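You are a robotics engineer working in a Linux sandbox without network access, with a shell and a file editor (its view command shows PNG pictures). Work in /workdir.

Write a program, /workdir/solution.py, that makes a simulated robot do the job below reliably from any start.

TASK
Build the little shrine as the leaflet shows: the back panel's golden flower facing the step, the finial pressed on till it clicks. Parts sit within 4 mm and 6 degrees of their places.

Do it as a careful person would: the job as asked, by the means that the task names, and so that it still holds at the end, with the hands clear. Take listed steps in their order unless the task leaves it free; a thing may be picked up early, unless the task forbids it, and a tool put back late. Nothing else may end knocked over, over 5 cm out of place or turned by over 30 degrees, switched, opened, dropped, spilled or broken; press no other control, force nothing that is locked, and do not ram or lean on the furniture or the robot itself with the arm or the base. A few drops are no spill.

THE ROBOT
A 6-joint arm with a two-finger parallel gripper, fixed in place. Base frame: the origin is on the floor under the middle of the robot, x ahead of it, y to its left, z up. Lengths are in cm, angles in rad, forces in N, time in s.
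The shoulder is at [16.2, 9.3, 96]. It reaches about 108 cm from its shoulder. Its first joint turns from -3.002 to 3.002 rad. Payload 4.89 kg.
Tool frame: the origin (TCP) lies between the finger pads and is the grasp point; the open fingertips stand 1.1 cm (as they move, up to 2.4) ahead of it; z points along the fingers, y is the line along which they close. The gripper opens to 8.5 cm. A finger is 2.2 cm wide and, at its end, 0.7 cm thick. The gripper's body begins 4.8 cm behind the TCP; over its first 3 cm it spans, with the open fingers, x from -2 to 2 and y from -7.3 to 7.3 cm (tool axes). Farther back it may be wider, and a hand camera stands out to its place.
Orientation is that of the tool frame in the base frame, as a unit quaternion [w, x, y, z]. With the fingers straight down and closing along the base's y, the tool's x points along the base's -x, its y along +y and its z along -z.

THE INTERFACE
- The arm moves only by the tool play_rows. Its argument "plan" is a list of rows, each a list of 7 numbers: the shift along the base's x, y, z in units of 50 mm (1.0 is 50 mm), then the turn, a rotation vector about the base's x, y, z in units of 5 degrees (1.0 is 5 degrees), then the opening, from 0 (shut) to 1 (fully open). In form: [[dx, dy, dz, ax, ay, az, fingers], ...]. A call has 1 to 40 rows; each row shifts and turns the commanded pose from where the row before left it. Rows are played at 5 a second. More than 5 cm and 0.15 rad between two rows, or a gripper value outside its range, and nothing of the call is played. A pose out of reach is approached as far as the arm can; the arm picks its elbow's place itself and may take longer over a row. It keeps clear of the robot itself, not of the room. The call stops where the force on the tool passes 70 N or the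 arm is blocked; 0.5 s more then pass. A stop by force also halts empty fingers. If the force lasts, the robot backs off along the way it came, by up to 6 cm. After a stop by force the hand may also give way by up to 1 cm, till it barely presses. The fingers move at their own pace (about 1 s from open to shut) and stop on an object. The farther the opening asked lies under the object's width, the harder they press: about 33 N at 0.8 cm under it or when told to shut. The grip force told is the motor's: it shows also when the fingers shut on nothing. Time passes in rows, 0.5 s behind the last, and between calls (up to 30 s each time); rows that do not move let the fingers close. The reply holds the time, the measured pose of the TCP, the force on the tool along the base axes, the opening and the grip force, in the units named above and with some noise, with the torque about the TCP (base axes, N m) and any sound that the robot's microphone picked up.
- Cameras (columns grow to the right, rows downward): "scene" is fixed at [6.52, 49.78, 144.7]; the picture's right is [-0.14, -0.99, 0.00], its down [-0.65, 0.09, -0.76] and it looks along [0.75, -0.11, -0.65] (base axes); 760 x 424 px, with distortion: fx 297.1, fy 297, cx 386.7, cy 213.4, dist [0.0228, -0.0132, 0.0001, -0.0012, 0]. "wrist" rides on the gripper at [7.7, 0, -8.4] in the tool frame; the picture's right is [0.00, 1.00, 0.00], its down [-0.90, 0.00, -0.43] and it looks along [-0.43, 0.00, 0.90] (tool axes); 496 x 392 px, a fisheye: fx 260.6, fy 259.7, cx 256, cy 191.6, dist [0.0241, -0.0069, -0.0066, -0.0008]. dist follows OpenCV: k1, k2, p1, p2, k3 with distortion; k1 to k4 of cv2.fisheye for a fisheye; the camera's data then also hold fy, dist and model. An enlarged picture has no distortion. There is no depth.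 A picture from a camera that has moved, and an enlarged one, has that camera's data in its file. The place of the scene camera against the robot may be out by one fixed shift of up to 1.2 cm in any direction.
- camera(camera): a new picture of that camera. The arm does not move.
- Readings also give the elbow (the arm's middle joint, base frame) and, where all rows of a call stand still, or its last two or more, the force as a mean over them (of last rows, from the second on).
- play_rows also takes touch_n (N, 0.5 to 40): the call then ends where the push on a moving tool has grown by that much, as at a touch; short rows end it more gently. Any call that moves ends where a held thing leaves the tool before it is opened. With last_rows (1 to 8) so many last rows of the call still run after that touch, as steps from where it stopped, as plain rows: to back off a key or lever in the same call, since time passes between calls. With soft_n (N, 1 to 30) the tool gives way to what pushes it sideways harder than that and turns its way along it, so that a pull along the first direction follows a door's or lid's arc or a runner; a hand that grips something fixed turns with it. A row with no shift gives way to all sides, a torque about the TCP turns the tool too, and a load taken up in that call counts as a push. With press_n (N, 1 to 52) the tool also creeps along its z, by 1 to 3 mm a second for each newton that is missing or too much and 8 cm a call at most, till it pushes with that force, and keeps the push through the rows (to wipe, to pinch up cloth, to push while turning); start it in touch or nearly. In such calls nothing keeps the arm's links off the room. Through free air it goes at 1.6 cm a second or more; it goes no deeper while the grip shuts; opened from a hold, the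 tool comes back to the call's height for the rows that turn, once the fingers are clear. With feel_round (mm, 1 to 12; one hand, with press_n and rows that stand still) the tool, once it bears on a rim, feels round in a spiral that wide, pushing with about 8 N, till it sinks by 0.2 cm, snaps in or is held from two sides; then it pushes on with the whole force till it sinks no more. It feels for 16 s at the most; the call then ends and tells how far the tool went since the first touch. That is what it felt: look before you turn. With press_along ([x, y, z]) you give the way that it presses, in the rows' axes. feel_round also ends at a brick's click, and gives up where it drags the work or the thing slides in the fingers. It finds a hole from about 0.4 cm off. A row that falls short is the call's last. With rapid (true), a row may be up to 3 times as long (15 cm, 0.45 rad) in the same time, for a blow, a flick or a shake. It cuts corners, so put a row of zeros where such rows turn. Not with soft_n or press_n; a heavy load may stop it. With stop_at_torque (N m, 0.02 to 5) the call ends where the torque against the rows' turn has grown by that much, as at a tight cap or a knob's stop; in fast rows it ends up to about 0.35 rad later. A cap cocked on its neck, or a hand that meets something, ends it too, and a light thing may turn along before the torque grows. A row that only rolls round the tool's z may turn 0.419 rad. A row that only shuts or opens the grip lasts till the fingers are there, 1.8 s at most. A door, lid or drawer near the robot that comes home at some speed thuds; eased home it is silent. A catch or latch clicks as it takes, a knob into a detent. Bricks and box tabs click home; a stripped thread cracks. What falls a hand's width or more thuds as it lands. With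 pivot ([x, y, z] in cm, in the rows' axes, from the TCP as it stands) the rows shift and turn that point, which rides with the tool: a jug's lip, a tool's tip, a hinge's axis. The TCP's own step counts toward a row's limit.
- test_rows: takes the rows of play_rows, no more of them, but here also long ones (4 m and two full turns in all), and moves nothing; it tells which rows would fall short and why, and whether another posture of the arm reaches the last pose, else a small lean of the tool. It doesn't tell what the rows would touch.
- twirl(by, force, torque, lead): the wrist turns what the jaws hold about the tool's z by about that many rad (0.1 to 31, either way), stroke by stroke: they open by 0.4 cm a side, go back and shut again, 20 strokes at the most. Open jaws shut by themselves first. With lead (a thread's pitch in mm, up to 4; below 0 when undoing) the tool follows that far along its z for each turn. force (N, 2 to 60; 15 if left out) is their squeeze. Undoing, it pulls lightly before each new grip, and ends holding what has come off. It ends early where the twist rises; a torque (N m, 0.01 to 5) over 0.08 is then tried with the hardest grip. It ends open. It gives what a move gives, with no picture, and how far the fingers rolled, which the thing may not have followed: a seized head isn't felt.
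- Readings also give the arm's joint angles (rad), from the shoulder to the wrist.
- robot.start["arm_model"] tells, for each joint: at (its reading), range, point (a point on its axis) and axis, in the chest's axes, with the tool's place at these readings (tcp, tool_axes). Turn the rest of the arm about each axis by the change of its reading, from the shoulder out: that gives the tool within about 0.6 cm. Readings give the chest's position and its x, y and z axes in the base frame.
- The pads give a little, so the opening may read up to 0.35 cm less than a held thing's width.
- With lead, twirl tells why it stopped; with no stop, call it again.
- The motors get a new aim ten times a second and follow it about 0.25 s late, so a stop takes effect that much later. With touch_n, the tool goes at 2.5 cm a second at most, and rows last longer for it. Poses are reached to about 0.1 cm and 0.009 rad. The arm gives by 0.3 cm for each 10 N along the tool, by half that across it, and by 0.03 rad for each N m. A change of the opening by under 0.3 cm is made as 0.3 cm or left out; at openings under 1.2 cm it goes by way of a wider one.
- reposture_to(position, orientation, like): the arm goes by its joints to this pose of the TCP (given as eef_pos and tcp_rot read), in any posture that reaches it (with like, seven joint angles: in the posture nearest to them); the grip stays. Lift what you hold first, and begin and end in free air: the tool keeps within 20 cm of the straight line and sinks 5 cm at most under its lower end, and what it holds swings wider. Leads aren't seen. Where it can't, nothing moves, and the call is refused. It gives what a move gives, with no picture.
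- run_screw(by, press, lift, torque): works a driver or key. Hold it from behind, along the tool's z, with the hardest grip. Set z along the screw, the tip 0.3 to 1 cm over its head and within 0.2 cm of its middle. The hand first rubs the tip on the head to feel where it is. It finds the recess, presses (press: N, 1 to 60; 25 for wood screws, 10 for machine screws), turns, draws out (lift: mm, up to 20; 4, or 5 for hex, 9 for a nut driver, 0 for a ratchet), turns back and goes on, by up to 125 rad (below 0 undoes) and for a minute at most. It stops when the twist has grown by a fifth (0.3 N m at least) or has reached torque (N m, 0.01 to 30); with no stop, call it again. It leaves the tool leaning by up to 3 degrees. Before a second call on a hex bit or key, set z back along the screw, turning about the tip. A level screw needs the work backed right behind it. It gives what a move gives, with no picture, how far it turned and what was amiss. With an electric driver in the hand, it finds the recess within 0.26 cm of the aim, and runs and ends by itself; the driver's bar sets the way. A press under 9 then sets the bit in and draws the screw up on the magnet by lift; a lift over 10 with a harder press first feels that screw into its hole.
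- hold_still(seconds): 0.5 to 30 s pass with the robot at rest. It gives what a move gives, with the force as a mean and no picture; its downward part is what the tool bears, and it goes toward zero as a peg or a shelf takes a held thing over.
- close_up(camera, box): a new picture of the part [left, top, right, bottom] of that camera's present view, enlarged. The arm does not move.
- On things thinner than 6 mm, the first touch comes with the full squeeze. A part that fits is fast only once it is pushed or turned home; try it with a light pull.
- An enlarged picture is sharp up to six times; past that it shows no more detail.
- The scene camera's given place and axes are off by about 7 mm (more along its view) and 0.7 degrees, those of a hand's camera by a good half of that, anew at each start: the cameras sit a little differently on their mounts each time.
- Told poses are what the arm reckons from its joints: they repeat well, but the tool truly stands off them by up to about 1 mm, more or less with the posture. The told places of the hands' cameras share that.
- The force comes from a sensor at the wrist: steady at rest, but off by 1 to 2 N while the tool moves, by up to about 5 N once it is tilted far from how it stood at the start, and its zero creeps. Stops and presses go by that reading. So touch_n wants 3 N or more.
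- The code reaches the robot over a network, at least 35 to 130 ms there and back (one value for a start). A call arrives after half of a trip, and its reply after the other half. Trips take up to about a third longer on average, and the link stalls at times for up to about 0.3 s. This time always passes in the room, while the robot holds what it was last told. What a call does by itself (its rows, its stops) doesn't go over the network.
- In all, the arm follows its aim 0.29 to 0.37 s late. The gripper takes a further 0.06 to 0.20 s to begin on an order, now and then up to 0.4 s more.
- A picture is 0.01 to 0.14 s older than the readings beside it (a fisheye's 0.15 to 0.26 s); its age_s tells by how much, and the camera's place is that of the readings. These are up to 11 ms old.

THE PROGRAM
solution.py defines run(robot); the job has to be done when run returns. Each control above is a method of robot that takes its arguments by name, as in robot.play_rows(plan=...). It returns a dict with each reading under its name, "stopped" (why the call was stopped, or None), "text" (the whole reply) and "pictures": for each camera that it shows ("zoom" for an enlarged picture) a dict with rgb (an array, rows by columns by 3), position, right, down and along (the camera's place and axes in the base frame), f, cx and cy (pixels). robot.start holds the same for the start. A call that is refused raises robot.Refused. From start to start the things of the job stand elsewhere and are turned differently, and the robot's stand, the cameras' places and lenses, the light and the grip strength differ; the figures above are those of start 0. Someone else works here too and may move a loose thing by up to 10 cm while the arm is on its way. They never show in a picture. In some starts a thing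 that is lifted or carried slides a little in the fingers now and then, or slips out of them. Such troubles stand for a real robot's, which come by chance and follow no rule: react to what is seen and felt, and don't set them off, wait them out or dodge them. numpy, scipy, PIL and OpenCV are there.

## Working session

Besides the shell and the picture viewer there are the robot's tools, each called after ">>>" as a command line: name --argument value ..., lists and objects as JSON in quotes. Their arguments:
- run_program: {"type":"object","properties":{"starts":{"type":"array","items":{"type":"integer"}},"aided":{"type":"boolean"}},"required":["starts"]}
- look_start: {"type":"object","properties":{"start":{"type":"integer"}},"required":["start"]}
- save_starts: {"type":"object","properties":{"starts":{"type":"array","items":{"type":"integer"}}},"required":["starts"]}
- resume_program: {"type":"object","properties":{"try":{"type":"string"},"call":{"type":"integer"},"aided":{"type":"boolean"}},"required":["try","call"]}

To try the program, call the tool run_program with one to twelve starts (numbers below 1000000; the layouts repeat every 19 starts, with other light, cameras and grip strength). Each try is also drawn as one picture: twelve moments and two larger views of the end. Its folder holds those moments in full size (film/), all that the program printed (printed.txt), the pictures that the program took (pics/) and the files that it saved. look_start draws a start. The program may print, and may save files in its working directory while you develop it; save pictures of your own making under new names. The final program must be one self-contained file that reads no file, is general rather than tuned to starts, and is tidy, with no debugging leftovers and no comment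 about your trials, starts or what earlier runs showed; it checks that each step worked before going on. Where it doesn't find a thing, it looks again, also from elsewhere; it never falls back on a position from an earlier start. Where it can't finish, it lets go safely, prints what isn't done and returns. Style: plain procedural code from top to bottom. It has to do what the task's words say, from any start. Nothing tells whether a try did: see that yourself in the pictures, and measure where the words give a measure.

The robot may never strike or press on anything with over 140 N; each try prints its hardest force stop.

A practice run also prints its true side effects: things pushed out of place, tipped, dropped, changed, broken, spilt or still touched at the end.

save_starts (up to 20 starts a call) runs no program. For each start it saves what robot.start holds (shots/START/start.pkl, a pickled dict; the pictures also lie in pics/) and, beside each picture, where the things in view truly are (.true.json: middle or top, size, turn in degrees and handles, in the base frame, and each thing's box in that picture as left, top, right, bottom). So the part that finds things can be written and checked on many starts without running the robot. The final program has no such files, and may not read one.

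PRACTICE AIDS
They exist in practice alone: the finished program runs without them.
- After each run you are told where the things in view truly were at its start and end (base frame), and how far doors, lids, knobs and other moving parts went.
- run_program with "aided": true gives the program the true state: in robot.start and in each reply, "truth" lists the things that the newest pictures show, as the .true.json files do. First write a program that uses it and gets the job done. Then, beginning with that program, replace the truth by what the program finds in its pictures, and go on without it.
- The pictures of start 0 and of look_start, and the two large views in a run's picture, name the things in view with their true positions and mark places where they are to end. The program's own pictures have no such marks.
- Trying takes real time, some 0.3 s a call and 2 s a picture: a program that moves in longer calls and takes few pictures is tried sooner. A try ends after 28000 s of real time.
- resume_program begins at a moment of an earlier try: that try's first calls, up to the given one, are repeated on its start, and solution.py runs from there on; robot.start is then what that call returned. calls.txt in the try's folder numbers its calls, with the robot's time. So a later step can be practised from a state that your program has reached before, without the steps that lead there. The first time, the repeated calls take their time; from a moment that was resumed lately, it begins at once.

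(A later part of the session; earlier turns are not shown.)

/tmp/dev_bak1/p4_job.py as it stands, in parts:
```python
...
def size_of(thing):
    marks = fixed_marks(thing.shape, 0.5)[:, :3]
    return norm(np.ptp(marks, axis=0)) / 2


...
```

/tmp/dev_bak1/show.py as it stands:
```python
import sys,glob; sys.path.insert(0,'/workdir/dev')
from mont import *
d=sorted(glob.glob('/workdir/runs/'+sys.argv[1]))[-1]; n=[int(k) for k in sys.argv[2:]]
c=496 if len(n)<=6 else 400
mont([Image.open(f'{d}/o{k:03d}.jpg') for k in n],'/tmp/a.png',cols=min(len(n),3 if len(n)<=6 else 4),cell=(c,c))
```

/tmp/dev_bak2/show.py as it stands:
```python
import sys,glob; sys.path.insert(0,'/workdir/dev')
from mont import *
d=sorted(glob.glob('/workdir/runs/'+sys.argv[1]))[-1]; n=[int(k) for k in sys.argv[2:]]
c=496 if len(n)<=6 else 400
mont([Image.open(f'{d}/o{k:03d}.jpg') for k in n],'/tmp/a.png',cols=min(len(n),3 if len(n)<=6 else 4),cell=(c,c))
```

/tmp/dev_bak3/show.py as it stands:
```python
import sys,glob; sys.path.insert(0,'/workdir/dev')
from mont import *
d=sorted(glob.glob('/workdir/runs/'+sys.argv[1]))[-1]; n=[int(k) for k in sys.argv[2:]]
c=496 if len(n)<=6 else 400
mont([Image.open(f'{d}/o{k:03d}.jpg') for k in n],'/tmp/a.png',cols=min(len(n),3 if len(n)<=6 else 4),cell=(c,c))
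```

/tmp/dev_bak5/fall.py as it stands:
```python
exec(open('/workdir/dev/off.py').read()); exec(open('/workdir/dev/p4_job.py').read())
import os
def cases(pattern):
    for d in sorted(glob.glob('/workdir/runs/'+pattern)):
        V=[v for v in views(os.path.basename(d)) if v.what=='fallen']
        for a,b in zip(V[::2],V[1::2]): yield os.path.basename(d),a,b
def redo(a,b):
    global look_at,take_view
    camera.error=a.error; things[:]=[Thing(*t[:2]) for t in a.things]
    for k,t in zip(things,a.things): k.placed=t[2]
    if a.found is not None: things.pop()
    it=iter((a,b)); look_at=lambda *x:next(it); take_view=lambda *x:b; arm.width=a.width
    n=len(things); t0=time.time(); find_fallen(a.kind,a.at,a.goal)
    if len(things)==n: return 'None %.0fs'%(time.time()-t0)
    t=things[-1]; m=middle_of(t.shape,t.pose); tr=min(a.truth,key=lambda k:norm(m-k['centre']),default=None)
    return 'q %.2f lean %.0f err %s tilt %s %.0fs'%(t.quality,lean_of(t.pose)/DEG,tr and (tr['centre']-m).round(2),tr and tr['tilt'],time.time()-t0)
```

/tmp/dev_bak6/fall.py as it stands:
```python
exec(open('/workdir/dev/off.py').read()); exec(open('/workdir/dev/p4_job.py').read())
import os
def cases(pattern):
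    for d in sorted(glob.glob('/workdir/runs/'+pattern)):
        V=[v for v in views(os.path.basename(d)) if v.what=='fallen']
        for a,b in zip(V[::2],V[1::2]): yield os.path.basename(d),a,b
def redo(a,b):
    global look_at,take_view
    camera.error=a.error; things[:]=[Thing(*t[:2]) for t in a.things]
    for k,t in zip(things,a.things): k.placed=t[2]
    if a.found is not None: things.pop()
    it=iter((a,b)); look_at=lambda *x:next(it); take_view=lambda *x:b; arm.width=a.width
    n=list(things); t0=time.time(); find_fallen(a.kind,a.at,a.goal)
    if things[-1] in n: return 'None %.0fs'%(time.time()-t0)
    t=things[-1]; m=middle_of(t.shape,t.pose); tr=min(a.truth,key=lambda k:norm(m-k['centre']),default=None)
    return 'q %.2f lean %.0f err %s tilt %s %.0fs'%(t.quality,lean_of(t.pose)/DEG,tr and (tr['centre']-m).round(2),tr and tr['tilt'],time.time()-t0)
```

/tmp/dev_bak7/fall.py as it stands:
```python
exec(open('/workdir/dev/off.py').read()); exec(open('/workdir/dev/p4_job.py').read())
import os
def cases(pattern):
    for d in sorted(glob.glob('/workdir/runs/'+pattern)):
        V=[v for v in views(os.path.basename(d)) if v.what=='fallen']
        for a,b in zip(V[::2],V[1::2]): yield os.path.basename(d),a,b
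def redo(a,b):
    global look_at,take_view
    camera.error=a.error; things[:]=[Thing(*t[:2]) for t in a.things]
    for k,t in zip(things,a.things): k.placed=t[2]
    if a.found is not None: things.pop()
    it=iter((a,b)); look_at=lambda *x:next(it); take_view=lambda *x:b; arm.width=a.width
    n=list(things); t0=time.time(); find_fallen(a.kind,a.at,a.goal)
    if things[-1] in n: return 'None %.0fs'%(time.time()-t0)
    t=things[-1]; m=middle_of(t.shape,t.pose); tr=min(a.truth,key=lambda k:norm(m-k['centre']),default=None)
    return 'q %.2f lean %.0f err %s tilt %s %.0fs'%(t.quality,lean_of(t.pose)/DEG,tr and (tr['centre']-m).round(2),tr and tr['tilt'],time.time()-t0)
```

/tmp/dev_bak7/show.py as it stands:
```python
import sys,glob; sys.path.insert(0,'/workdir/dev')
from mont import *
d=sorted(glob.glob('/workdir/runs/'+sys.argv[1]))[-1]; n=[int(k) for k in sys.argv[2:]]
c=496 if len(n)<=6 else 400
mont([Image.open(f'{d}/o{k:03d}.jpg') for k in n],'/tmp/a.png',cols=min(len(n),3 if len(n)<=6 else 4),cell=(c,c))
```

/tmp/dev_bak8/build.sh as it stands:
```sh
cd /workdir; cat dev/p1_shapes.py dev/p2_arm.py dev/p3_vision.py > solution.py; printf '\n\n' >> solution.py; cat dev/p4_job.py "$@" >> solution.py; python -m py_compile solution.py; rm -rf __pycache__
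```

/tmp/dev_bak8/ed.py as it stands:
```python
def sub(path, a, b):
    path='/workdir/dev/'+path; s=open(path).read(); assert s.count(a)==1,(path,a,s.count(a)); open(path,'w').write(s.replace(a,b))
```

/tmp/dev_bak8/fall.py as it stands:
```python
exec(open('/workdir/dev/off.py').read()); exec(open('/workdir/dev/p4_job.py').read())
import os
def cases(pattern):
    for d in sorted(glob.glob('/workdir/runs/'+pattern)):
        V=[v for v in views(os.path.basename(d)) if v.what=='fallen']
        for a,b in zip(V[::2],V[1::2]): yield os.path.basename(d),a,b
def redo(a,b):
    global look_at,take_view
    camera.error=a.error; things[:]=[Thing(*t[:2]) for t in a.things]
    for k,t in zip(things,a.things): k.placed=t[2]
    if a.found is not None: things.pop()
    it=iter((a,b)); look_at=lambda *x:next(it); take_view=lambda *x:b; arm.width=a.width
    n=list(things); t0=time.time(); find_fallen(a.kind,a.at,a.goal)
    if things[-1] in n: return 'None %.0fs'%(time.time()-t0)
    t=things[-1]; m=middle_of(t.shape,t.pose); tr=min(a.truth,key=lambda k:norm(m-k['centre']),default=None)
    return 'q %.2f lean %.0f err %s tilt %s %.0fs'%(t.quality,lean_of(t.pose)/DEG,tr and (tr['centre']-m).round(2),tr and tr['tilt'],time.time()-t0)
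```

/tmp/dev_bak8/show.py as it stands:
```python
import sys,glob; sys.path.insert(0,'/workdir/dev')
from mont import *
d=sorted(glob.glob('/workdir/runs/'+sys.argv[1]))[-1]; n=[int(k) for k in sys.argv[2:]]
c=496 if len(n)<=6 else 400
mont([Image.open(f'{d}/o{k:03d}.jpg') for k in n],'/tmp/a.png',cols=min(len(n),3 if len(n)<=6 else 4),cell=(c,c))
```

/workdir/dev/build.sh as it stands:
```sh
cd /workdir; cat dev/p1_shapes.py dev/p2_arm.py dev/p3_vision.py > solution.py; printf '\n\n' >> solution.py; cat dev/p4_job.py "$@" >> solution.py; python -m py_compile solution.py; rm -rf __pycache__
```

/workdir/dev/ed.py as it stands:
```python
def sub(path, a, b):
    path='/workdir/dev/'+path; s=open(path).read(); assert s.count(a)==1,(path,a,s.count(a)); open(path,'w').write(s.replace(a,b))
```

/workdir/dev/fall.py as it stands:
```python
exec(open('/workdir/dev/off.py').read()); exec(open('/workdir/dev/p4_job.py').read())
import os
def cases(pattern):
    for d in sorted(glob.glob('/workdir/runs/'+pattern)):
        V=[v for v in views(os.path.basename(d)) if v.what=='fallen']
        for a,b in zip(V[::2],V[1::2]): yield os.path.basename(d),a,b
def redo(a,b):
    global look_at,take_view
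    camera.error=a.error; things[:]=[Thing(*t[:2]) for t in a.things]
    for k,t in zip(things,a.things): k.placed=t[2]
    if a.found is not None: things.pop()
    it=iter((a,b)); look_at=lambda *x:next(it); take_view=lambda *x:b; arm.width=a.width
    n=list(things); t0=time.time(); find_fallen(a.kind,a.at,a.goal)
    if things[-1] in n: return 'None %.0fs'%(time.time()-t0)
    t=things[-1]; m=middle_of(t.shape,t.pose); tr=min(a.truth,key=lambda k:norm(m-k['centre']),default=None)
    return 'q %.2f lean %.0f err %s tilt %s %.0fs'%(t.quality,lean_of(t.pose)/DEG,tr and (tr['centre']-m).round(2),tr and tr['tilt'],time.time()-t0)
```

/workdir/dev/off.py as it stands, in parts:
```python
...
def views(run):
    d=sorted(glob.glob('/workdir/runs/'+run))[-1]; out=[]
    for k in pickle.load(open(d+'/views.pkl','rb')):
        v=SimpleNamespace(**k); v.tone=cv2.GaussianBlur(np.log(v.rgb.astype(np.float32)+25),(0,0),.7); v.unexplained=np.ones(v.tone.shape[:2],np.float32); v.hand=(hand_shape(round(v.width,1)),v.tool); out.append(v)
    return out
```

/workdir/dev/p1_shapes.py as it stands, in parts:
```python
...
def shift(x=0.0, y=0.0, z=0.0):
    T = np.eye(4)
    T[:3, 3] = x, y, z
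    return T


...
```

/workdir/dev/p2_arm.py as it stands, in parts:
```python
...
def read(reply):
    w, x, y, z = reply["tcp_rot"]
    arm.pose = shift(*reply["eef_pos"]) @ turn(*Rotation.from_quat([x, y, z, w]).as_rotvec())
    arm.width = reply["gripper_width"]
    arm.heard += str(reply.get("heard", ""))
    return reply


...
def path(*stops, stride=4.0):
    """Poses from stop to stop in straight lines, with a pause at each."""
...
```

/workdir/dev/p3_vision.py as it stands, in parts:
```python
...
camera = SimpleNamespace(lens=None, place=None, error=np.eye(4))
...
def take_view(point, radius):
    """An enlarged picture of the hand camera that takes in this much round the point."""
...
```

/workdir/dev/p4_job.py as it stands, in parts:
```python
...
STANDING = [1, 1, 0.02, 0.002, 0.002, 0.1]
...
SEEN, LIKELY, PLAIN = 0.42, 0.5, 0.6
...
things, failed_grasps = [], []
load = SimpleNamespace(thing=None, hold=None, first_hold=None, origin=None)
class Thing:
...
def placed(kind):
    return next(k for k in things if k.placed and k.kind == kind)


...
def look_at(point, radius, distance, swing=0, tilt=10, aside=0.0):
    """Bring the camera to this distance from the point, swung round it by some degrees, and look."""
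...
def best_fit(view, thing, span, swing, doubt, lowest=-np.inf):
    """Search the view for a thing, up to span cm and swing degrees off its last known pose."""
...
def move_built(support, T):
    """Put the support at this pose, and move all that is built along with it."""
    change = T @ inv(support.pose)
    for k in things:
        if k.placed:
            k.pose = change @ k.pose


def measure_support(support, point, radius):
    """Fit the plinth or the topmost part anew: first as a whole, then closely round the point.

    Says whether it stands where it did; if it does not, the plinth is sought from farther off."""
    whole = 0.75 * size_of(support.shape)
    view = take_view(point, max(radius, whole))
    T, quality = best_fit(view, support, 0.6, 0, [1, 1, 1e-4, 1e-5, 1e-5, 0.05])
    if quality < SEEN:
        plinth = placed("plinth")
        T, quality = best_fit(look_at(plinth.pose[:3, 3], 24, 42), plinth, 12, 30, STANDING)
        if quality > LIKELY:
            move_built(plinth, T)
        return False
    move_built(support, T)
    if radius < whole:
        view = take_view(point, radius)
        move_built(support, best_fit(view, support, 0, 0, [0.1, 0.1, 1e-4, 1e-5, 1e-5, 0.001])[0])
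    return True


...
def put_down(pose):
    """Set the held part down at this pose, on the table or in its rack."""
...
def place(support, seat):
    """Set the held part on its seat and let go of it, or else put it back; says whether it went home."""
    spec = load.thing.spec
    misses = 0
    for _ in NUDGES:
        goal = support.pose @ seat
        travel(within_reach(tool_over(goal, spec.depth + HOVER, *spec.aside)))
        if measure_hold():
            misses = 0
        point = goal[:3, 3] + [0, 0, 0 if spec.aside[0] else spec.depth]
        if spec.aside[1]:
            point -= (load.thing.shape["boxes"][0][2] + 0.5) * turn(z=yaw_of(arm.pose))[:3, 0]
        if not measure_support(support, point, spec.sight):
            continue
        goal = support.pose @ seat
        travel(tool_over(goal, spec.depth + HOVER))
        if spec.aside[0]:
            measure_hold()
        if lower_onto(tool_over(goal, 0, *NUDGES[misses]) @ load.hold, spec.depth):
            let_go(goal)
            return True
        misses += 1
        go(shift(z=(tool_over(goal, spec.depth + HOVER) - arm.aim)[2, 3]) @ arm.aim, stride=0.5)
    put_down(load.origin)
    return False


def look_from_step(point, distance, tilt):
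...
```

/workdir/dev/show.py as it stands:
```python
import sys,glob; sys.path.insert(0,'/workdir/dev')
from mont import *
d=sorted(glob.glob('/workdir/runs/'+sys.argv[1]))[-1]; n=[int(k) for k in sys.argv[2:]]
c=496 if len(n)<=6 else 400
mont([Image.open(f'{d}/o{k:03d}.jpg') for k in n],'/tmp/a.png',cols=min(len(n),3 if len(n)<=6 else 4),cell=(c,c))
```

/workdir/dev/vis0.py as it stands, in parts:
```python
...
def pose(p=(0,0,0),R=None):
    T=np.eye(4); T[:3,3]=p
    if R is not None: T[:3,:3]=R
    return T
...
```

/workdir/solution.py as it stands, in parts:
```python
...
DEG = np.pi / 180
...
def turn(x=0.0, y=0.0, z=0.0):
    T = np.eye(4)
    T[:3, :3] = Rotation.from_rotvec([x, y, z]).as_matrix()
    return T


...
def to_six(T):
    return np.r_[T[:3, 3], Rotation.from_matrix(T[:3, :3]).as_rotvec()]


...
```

View /workdir/runs/040_start6010/film.png

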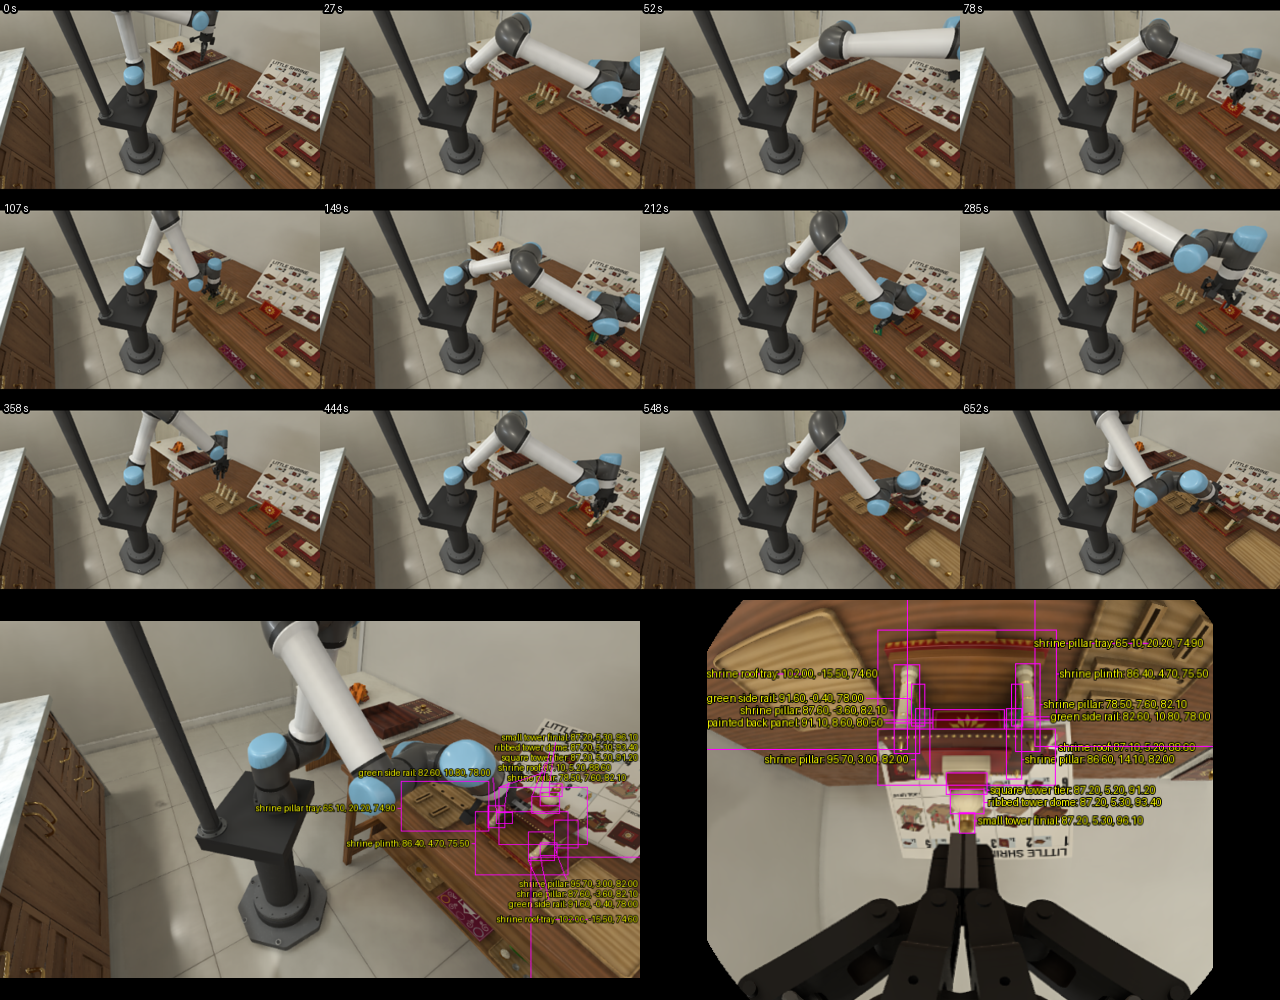

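```bash
cd /workdir; python dev/show.py 040_start6003 3 21 42; grep -n -A12 "place roof" runs/040_start6003/log.txt | cut -c1-170; grep -h -A3 "place roof" runs/03[01]*/log.txt runs/028*/log.txt runs/040*/log.txt | grep "fit plinth" | sed 's/.*q //' | sort | head -12
```

```text
91:[323.2] CHECK 15 place roof call 173
92-[328.1]   #41 hold 0.8 (-0.05 -0.03 -0.05|-0.5 0.0 -0.0) 5.6 true-est [0.03 0.05 0.09] tilt 0/0
93-[328.1]   #42 fit plinth q 0.50 (0.01 -0.07 -0.00|-0.0 -0.0 0.7)
94-[331.0]   #43 hold 0.84 (0.01 0.00 0.01|0.0 -0.0 0.0) 5.6 true-est [ 0.   -0.02 -0.01] tilt 0/0
95-[335.7]    settle [ 0.    0.02 -0.05] [ 0.07  0.32 -0.25] 2.6s
96-[342.3]    lowered True (-0.03 -0.00 -0.04|0.3 0.1 0.2) 
97-[346.4]   #44 seated roof True 0.78 0.46 (-0.08 0.12 -0.05|-0.0 -0.0 -0.5) 
98-[346.4] CHECK 16 build tier call 185
99-[346.4] plan tier yaw -137 tilt 45u -> yaw -134 tilt 45u 
100-[349.6]   #45 fit tier q 0.70 (-0.04 0.03 -0.01|0.0 0.0 -0.4)
101-[356.8]    grip 0 4.6 25.3 F [ 2.  -1.6  0.3]
102-[359.3] CHECK 17 place tier call 191
103-[363.1]   #46 hold 0.81 (-0.05 -0.03 -0.16|-0.6 -0.0 0.0) 4.6 true-est [0.04 0.01 0.21] tilt 0/0
0.47 (-0.01 0.01 -0.00|-0.0 0.0 0.2)
0.50 (0.01 -0.07 -0.00|-0.0 -0.0 0.7)
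0.56 (-0.00 0.01 -0.00|-0.0 0.0 0.1)
0.56 (0.02 -0.01 -0.00|-0.0 0.0 0.1)
0.61 (-0.01 -0.01 -0.00|-0.0 0.0 0.3)
0.62 (-0.02 -0.03 -0.00|-0.0 0.0 -0.2)
0.63 (-0.05 -0.04 0.00|0.0 0.0 0.2)
0.63 (0.00 -0.08 -0.00|-0.0 0.0 0.0)
0.66 (-0.01 -0.03 -0.00|-0.0 0.0 0.3)
0.66 (0.00 -0.05 -0.00|-0.0 0.0 0.3)
0.66 (0.01 -0.05 -0.00|-0.0 0.0 0.5)
0.68 (-0.05 -0.13 -0.00|-0.0 0.0 0.0)
```

View /tmp/a.png

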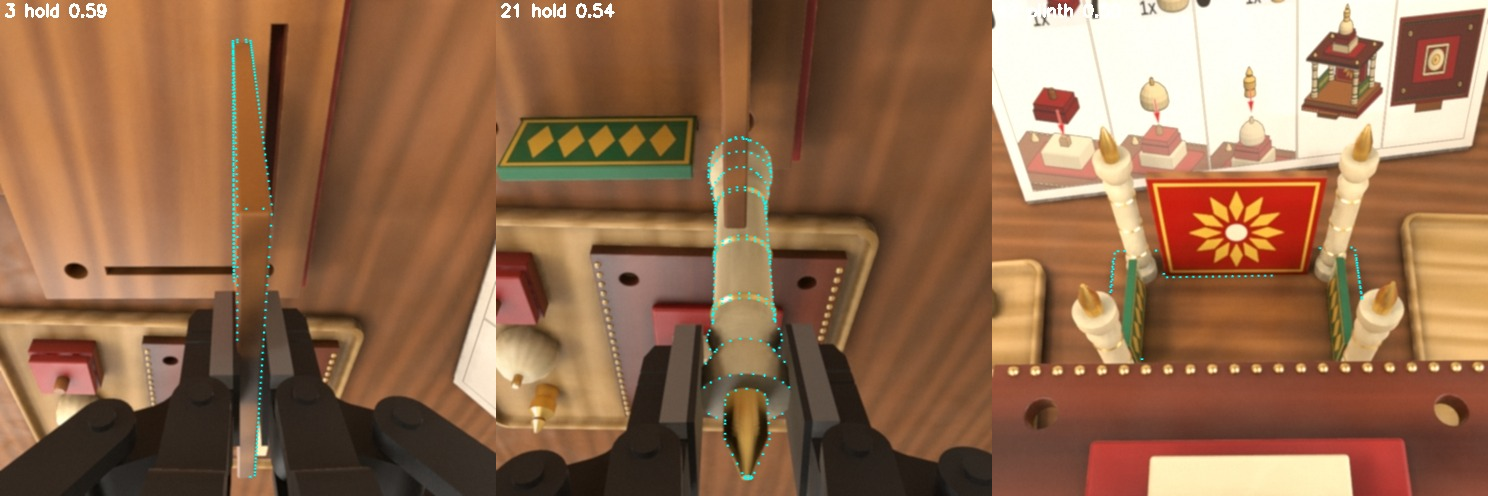

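```bash
cd /workdir && cat > /tmp/t4.py <<'E'
exec(open('/workdir/dev/fall.py').read())
for d in sorted(glob.glob('/workdir/runs/0[34]*/views.pkl')+glob.glob('/workdir/runs/028*/views.pkl')):
    V=[v for v in views(d.split('/')[-2]) if v.what=='fit' and v.load and v.load[0]=='roof']
    for v in V[:1]:
        camera.error=v.error; things[:]=[Thing(*t[:2]) for t in v.things]
        load.thing=Thing('roof',np.eye(4)); load.hold=v.load[1]
        P=[k for k in things if k.kind=='pillar']; R=v.before[:3,:3]
        F=[best_fit(v,k,.6,0,[1,1,1e-4,1e-5,1e-5,.05]) for k in P]
        W=np.array([(T-k.pose)[:3,3]@R for (T,_),k in zip(F,P)])[:,:2]
        print(d.split('/')[-2][4:],np.round([q for _,q in F],2),W.mean(0).round(2),'sd',W.std(0).round(2),'plinth',((v.T-v.before)[:3,3]@R)[:2].round(2))
E
python /tmp/t4.py; grep -c survey runs/0[34]*/log.txt runs/028*/log.txt | grep -v ":2$"
```

```text
start5009 [0.75 0.77 0.72 0.73] [-0.03 -0.03] sd [0.02 0.02] plinth [-0.05 -0.12]
start6003 [0.65 0.64 0.67 0.7 ] [-0.06  0.04] sd [0.01 0.03] plinth [ 0.01 -0.07]
start6005 [0.75 0.79 0.78 0.81] [-0.03  0.06] sd [0.01 0.03] plinth [-0.06 -0.  ]
start6008 [0.77 0.72 0.73 0.74] [-0.06  0.03] sd [0.02 0.03] plinth [ 0.01 -0.05]
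start6010 [0.78 0.73 0.74 0.73] [-0.06 -0.02] sd [0.01 0.02] plinth [-0.03 -0.09]
runs/030_start104/log.txt:0
runs/030_start106/log.txt:3
runs/032_start116/log.txt:0
runs/033_start2/log.txt:0
runs/034_start5/log.txt:0
runs/037_start5009/log.txt:0
runs/038_start5009/log.txt:0
```

```bash
cd /workdir && grep -B3 -A2 survey runs/030_start106/log.txt | tail -n +4 | cut -c1-180; python - <<'E'
import sys; sys.path.insert(0,'/workdir/dev')
from ed import sub
sub('p4_job.py','''def measure_support(support, point, radius):
    """Fit the plinth or the topmost part anew: first as a whole, then closely round the point.

    Says whether it stands where it did; if it does not, the plinth is sought from farther off."""
    whole = 0.75 * size_of(support.shape)
    view = take_view(point, max(radius, whole))
    T, quality = best_fit(view, support, 0.6, 0, [1, 1, 1e-4, 1e-5, 1e-5, 0.05])
    if quality < SEEN:
        plinth = placed("plinth")
        T, quality = best_fit(look_at(plinth.pose[:3, 3], 24, 42), plinth, 12, 30, STANDING)
        if quality > LIKELY:
            move_built(plinth, T)
        return False
''','''def find_built_anew():
    """Seek the plinth from farther off, in case it has been moved."""
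    plinth = placed("plinth")
    T, quality = best_fit(look_at(plinth.pose[:3, 3], 24, 42), plinth, 12, 30, STANDING)
    if quality > LIKELY:
        move_built(plinth, T)


def fit_support(view, support):
    """The support's pose and how well it shows. The held roof hides the plinth, so the pillars then stand for it."""
    level = [1, 1, 1e-4, 1e-5, 1e-5, 0.05]
    if load.thing.kind != "roof":
        return best_fit(view, support, 0.6, 0, level)
    pillars = [k for k in things if k.kind == "pillar"]
    poses, qualities = zip(*(best_fit(view, k, 0.6, 0, level) for k in pillars))
    way = np.median([(T - k.pose)[:3, 3] for T, k in zip(poses, pillars)], axis=0)
    return shift(*way) @ support.pose, np.median(qualities)


def measure_support(support, point, radius):
    """Fit the plinth or the topmost part anew, as a whole and closely round the point; says whether it is there."""
    whole = 0.75 * size_of(support.shape)
    T, quality = fit_support(take_view(point, max(radius, whole)), support)
    if quality < SEEN:
        return False
''')
sub('p4_job.py','''        if not measure_support(support, point, spec.sight):
            continue
''','''        if not measure_support(support, point, spec.sight):
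            if load.thing.kind == "roof":
                break
            find_built_anew()
            continue
''')
sub('p4_job.py','''    put_down(load.origin)
    return False
''','''    put_down(load.origin)
    find_built_anew()
    return False
''')
E
cat dev/exp4.py
```

```text
[ 50.3] #1 survey pan75(75,30) pil71(65,30) pil71(71,23) pil72(74,20) pil70(68,26) rai86(66,16) rai63(60,22) roo70(109,-5) tie65(96,-11) dom83(101,-16) fin74(105,-20)
[ 50.3] CHECK 0 build panel call 37
[ 50.3] plan panel yaw -46 tilt 15d -> yaw -48 tilt 15d 
--
[344.0] CHECK 16 build tier call 178
[344.0] plan tier yaw -129 tilt 45u -> yaw -138 tilt 45u 
[346.9]   #42 fit tier q 0.07 (-0.46 1.15 0.00|0.0 0.0 3.4)
[353.2] #43 survey tie69(99,-6) dom86(101,-16) fin71(105,-19)
[353.2] plan tier yaw -126 tilt 45u -> yaw -138 tilt 45u 
[360.7]   #44 fit tier q 0.74 (0.04 -0.03 -0.01|0.0 0.0 -0.2)


def run(robot):
    c = restore(robot, '031_start116/check6.pkl'); read(robot.start); arm.aim = arm.pose
    p = placed('plinth'); true = p.pose; move_built(p, p.pose @ shift(-4, -5) @ turn(z=10 * DEG))
    for kind, support, seat in STEPS[sum(k.placed for k in things) - 1:][:2]:
        try: build(kind, placed(support), seat)
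        except Exception: log(traceback.format_exc()[-400:]); print('EXC'); break
    print(six(inv(true) @ p.pose)); log('end', time.process_time())
```

```bash
cd /workdir; grep "build roof" runs/040_start6003/log.txt; sed -i "s#031_start116/check6.pkl#040_start6003/check14.pkl#; s#shift(-4, -5) @ turn(z=10#shift(-4, -3) @ turn(z=8#" dev/exp4.py; sh dev/build.sh dev/debug.py dev/exp4.py
```

```text
[306.5] CHECK 14 build roof call 167
```

>>> resume_program --try "040_start6003" --call 167 --aided true

```text
start 6003: the program ran to its end; ended at 428 s after 59 calls; force stops 0; side effects: none; picture: runs/041_start6003/film.png
truly, at the start (base frame, cm): shrine plinth middle [82.6, 8.0, 75.5], turned -44.0 degrees; shrine pillar middle [56.5, 27.6, 80.9], turned -40.0 degrees; shrine pillar middle [60.0, 24.7, 80.9], turned -40.0 degrees; shrine pillar middle [63.4, 21.9, 80.9], turned -40.0 degrees; shrine pillar middle [66.9, 19.0, 80.9], turned -40.0 degrees; green side rail middle [53.2, 19.3, 76.9], turned 50.0 degrees; green side rail middle [59.3, 14.2, 76.9], turned 50.0 degrees; painted back panel middle [66.8, 29.4, 79.4], turned -40.0 degrees; shrine roof middle [104.2, -6.6, 76.6], turned -47.0 degrees; square tower tier middle [90.5, -11.0, 75.9], turned -47.0 degrees; ribbed tower dome middle [95.0, -15.9, 76.2], turned -47.0 degrees; small tower finial middle [99.1, -20.3, 76.3], turned -47.0 degrees
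truly, at the end (base frame, cm): shrine plinth middle [82.6, 8.0, 75.5], turned -44.0 degrees; shrine pillar middle [92.0, 7.3, 82.1], turned -39.0 degrees; shrine pillar middle [81.7, 17.4, 82.1], turned -40.0 degrees; shrine pillar middle [84.7, -0.2, 82.1], turned -40.0 degrees; shrine pillar middle [74.4, 9.9, 82.1], turned -40.0 degrees; green side rail middle [78.0, 13.6, 78.0], turned 46.0 degrees; shrine roof middle [83.3, 8.5, 88.7], turned -44.0 degrees; square tower tier middle [83.3, 8.5, 91.3], turned -44.0 degrees; ribbed tower dome middle [95.0, -15.9, 76.2], turned -47.0 degrees; small tower finial middle [99.1, -20.3, 76.3], turned -47.0 degrees; shrine pillar tray middle [60.8, 22.1, 74.9], turned -40.0 degrees; shrine roof tray middle [100.7, -9.9, 74.6], turned -47.0 degrees; little shrine leaflet middle [103.1, 28.5, 87.3], turned -35.0 degrees
(-0.04 0.01 -0.00|-0.0 0.0 0.5)
```

```bash
cd /workdir && cut -c1-170 runs/041*/log.txt | head -50
```

```text
[306.6] CHECK 0 build roof call 167
[306.6] plan roof yaw -137 tilt 45u -> yaw -126 tilt 45u 
[313.5]   #0 fit roof q 0.80 (-0.03 0.00 -0.00|-0.0 -0.0 -0.2)
[320.6]    grip 0 5.6 25.6 F [ 2.  -1.4  0.3]
[323.1] CHECK 1 place roof call 173
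[328.2]   #1 hold 0.8 (-0.05 -0.05 -0.03|-0.5 0.0 0.1) 5.6 true-est [0.02 0.02 0.05] tilt 0/0
[328.2]   #2 fit pillar q 0.22 (-0.39 0.17 0.00|0.0 -0.0 -0.0)
[328.2]   #3 fit pillar q 0.13 (-0.03 0.11 0.00|0.0 -0.0 -0.0)
[328.2]   #4 fit pillar q 0.27 (-0.21 -0.83 -0.00|-0.0 -0.0 0.0)
[328.2]   #5 fit pillar q 0.22 (-0.32 -0.73 -0.00|0.0 0.0 0.0)
[328.2] NOTE put_down (104.28 -6.65 74.51|0.0 -0.1 -47.1)
[334.9]   #6 hold 0.86 (0.00 -0.01 0.05|-0.1 -0.0 -0.0) 5.6 true-est [ 0.01 -0.01 -0.03] tilt 1/0
[340.9]    settle [0.   0.04 0.02] [ 0.02  0.09 -0.04] 3.9s
[343.5]    lowered True (-0.10 0.04 0.02|-0.0 -0.0 0.2) 
[353.6]   #7 fit plinth q 0.54 (4.08 2.29 -0.00|-0.0 0.0 -6.5)
[357.5] #8 survey roo70(104,-7) tie73(91,-11) dom78(95,-16) fin72(99,-20)
[357.5] plan roof yaw -137 tilt 45u -> yaw -133 tilt 45u 
[367.0]   #9 fit roof q 0.78 (-0.06 0.04 -0.01|-0.0 -0.0 -0.1)
[374.1]    grip 0 5.6 25.5 F [ 2.6 -1.7  0.6]
[376.6] CHECK 2 place roof call 199
[381.5]   #10 hold 0.79 (-0.04 -0.05 -0.03|-0.6 -0.0 -0.0) 5.6 true-est [ 0.09 -0.01  0.06] tilt 0/0
[381.5]   #11 fit pillar q 0.60 (0.36 0.10 0.00|-0.0 -0.0 0.0)
[381.5]   #12 fit pillar q 0.65 (0.35 0.39 0.00|0.0 -0.0 0.0)
[381.5]   #13 fit pillar q 0.69 (0.06 0.05 0.00|-0.0 0.0 -0.0)
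[381.5]   #14 fit pillar q 0.66 (0.08 0.41 0.00|0.0 -0.0 0.0)
[384.8]   #15 hold 0.82 (0.01 0.02 -0.03|0.1 -0.0 -0.0) 5.6 true-est [ 0.03 -0.06  0.03] tilt 1/0
[386.9]    settle [ 0.02 -0.04 -0.01] [-0.07 -0.24 -0.21] 0.0s
[393.3]    lowered True (0.05 -0.03 0.00|-0.4 0.1 -0.1) 
[397.4]   #16 seated roof True 0.77 0.50 (0.00 0.01 -0.04|-0.0 -0.1 -0.9) 
[397.4] CHECK 3 build tier call 209
[397.4] plan tier yaw -137 tilt 45u -> yaw -133 tilt 45u 
[400.6]   #17 fit tier q 0.72 (-0.06 -0.00 -0.01|0.0 0.0 -0.2)
[407.7]    grip 0 4.6 25.8 F [ 2.  -1.3  0.2]
[410.2] CHECK 4 place tier call 215
[414.0]   #18 hold 0.8 (-0.04 -0.01 -0.16|-0.5 -0.0 0.1) 4.6 true-est [ 0.04 -0.02  0.14] tilt 0/1
[414.0]   #19 fit roof q 0.75 (0.01 -0.05 -0.00|0.0 0.0 -1.1)
[414.0]   #20 fit roof q 0.86 (0.00 -0.03 -0.00|-0.0 -0.0 0.0)
[416.4]   #21 hold 0.81 (-0.00 0.01 0.03|0.3 0.0 -0.0) 4.6 true-est [ 0.03 -0.02  0.09] tilt 1/0
[418.5]    settle [-0.05 -0.03 -0.01] [ 0.08 -0.01  0.25] 0.0s
[423.5]    lowered True (0.02 0.03 -0.10|0.1 -0.1 -0.1) 
[427.6]   #22 seated tier True 0.79 0.65 (0.03 0.08 -0.09|-0.1 -0.0 0.1) 
[427.6] end 9.534990604
```

```bash
cd /workdir && python - <<'E'
import sys; sys.path.insert(0,'/workdir/dev')
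from ed import sub
sub('p4_job.py','''    way = np.median([(T - k.pose)[:3, 3] for T, k in zip(poses, pillars)], axis=0)
    return shift(*way) @ support.pose, np.median(qualities)
''','''    before, now = np.array([k.pose[:3, 3] for k in pillars]), np.array([T[:3, 3] for T in poses])
    twist = np.angle(np.vdot((before - before.mean(0)) @ [1, 1j, 0], now @ [1, 1j, 0]))
    return shift(*(now - before).mean(0)) @ support.pose @ turn(z=twist), np.mean(qualities)
''')
E
cat > /tmp/t4.py <<'E'
exec(open('/workdir/dev/fall.py').read())
for d in sorted(glob.glob('/workdir/runs/040*/views.pkl')):
    v=[v for v in views(d.split('/')[-2]) if v.what=='fit' and v.load and v.load[0]=='roof'][0]
    for off in (np.eye(4),shift(.2,-.3)@turn(z=2*DEG)):
        camera.error=v.error; things[:]=[Thing(*t[:2]) for t in v.things]
        for k,t in zip(things,v.things): k.placed=t[2]
        load.thing=Thing('roof',np.eye(4)); load.hold=v.load[1]; p=placed('plinth'); move_built(p,p.pose@off)
        T,q=fit_support(v,p); s=to_six(inv(v.before)@T); print(s[:2].round(2),round(s[5]/DEG,2),round(q,2))
E
python /tmp/t4.py; sh dev/build.sh; wc -l solution.py; awk 'length>120' solution.py | wc -l; grep -c "debug\|pickle\|truth" solution.py
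```

```text
[-0.06  0.04] 0.13 0.66
[-0.06  0.04] 0.13 0.66
[-0.03  0.06] -0.06 0.78
[-0.03  0.06] -0.05 0.79
[-0.06  0.03] 0.12 0.74
[-0.06  0.03] 0.14 0.73
[-0.06 -0.02] -0.01 0.74
[-0.06 -0.02] 0.0 0.74
1243 solution.py
0
0
```

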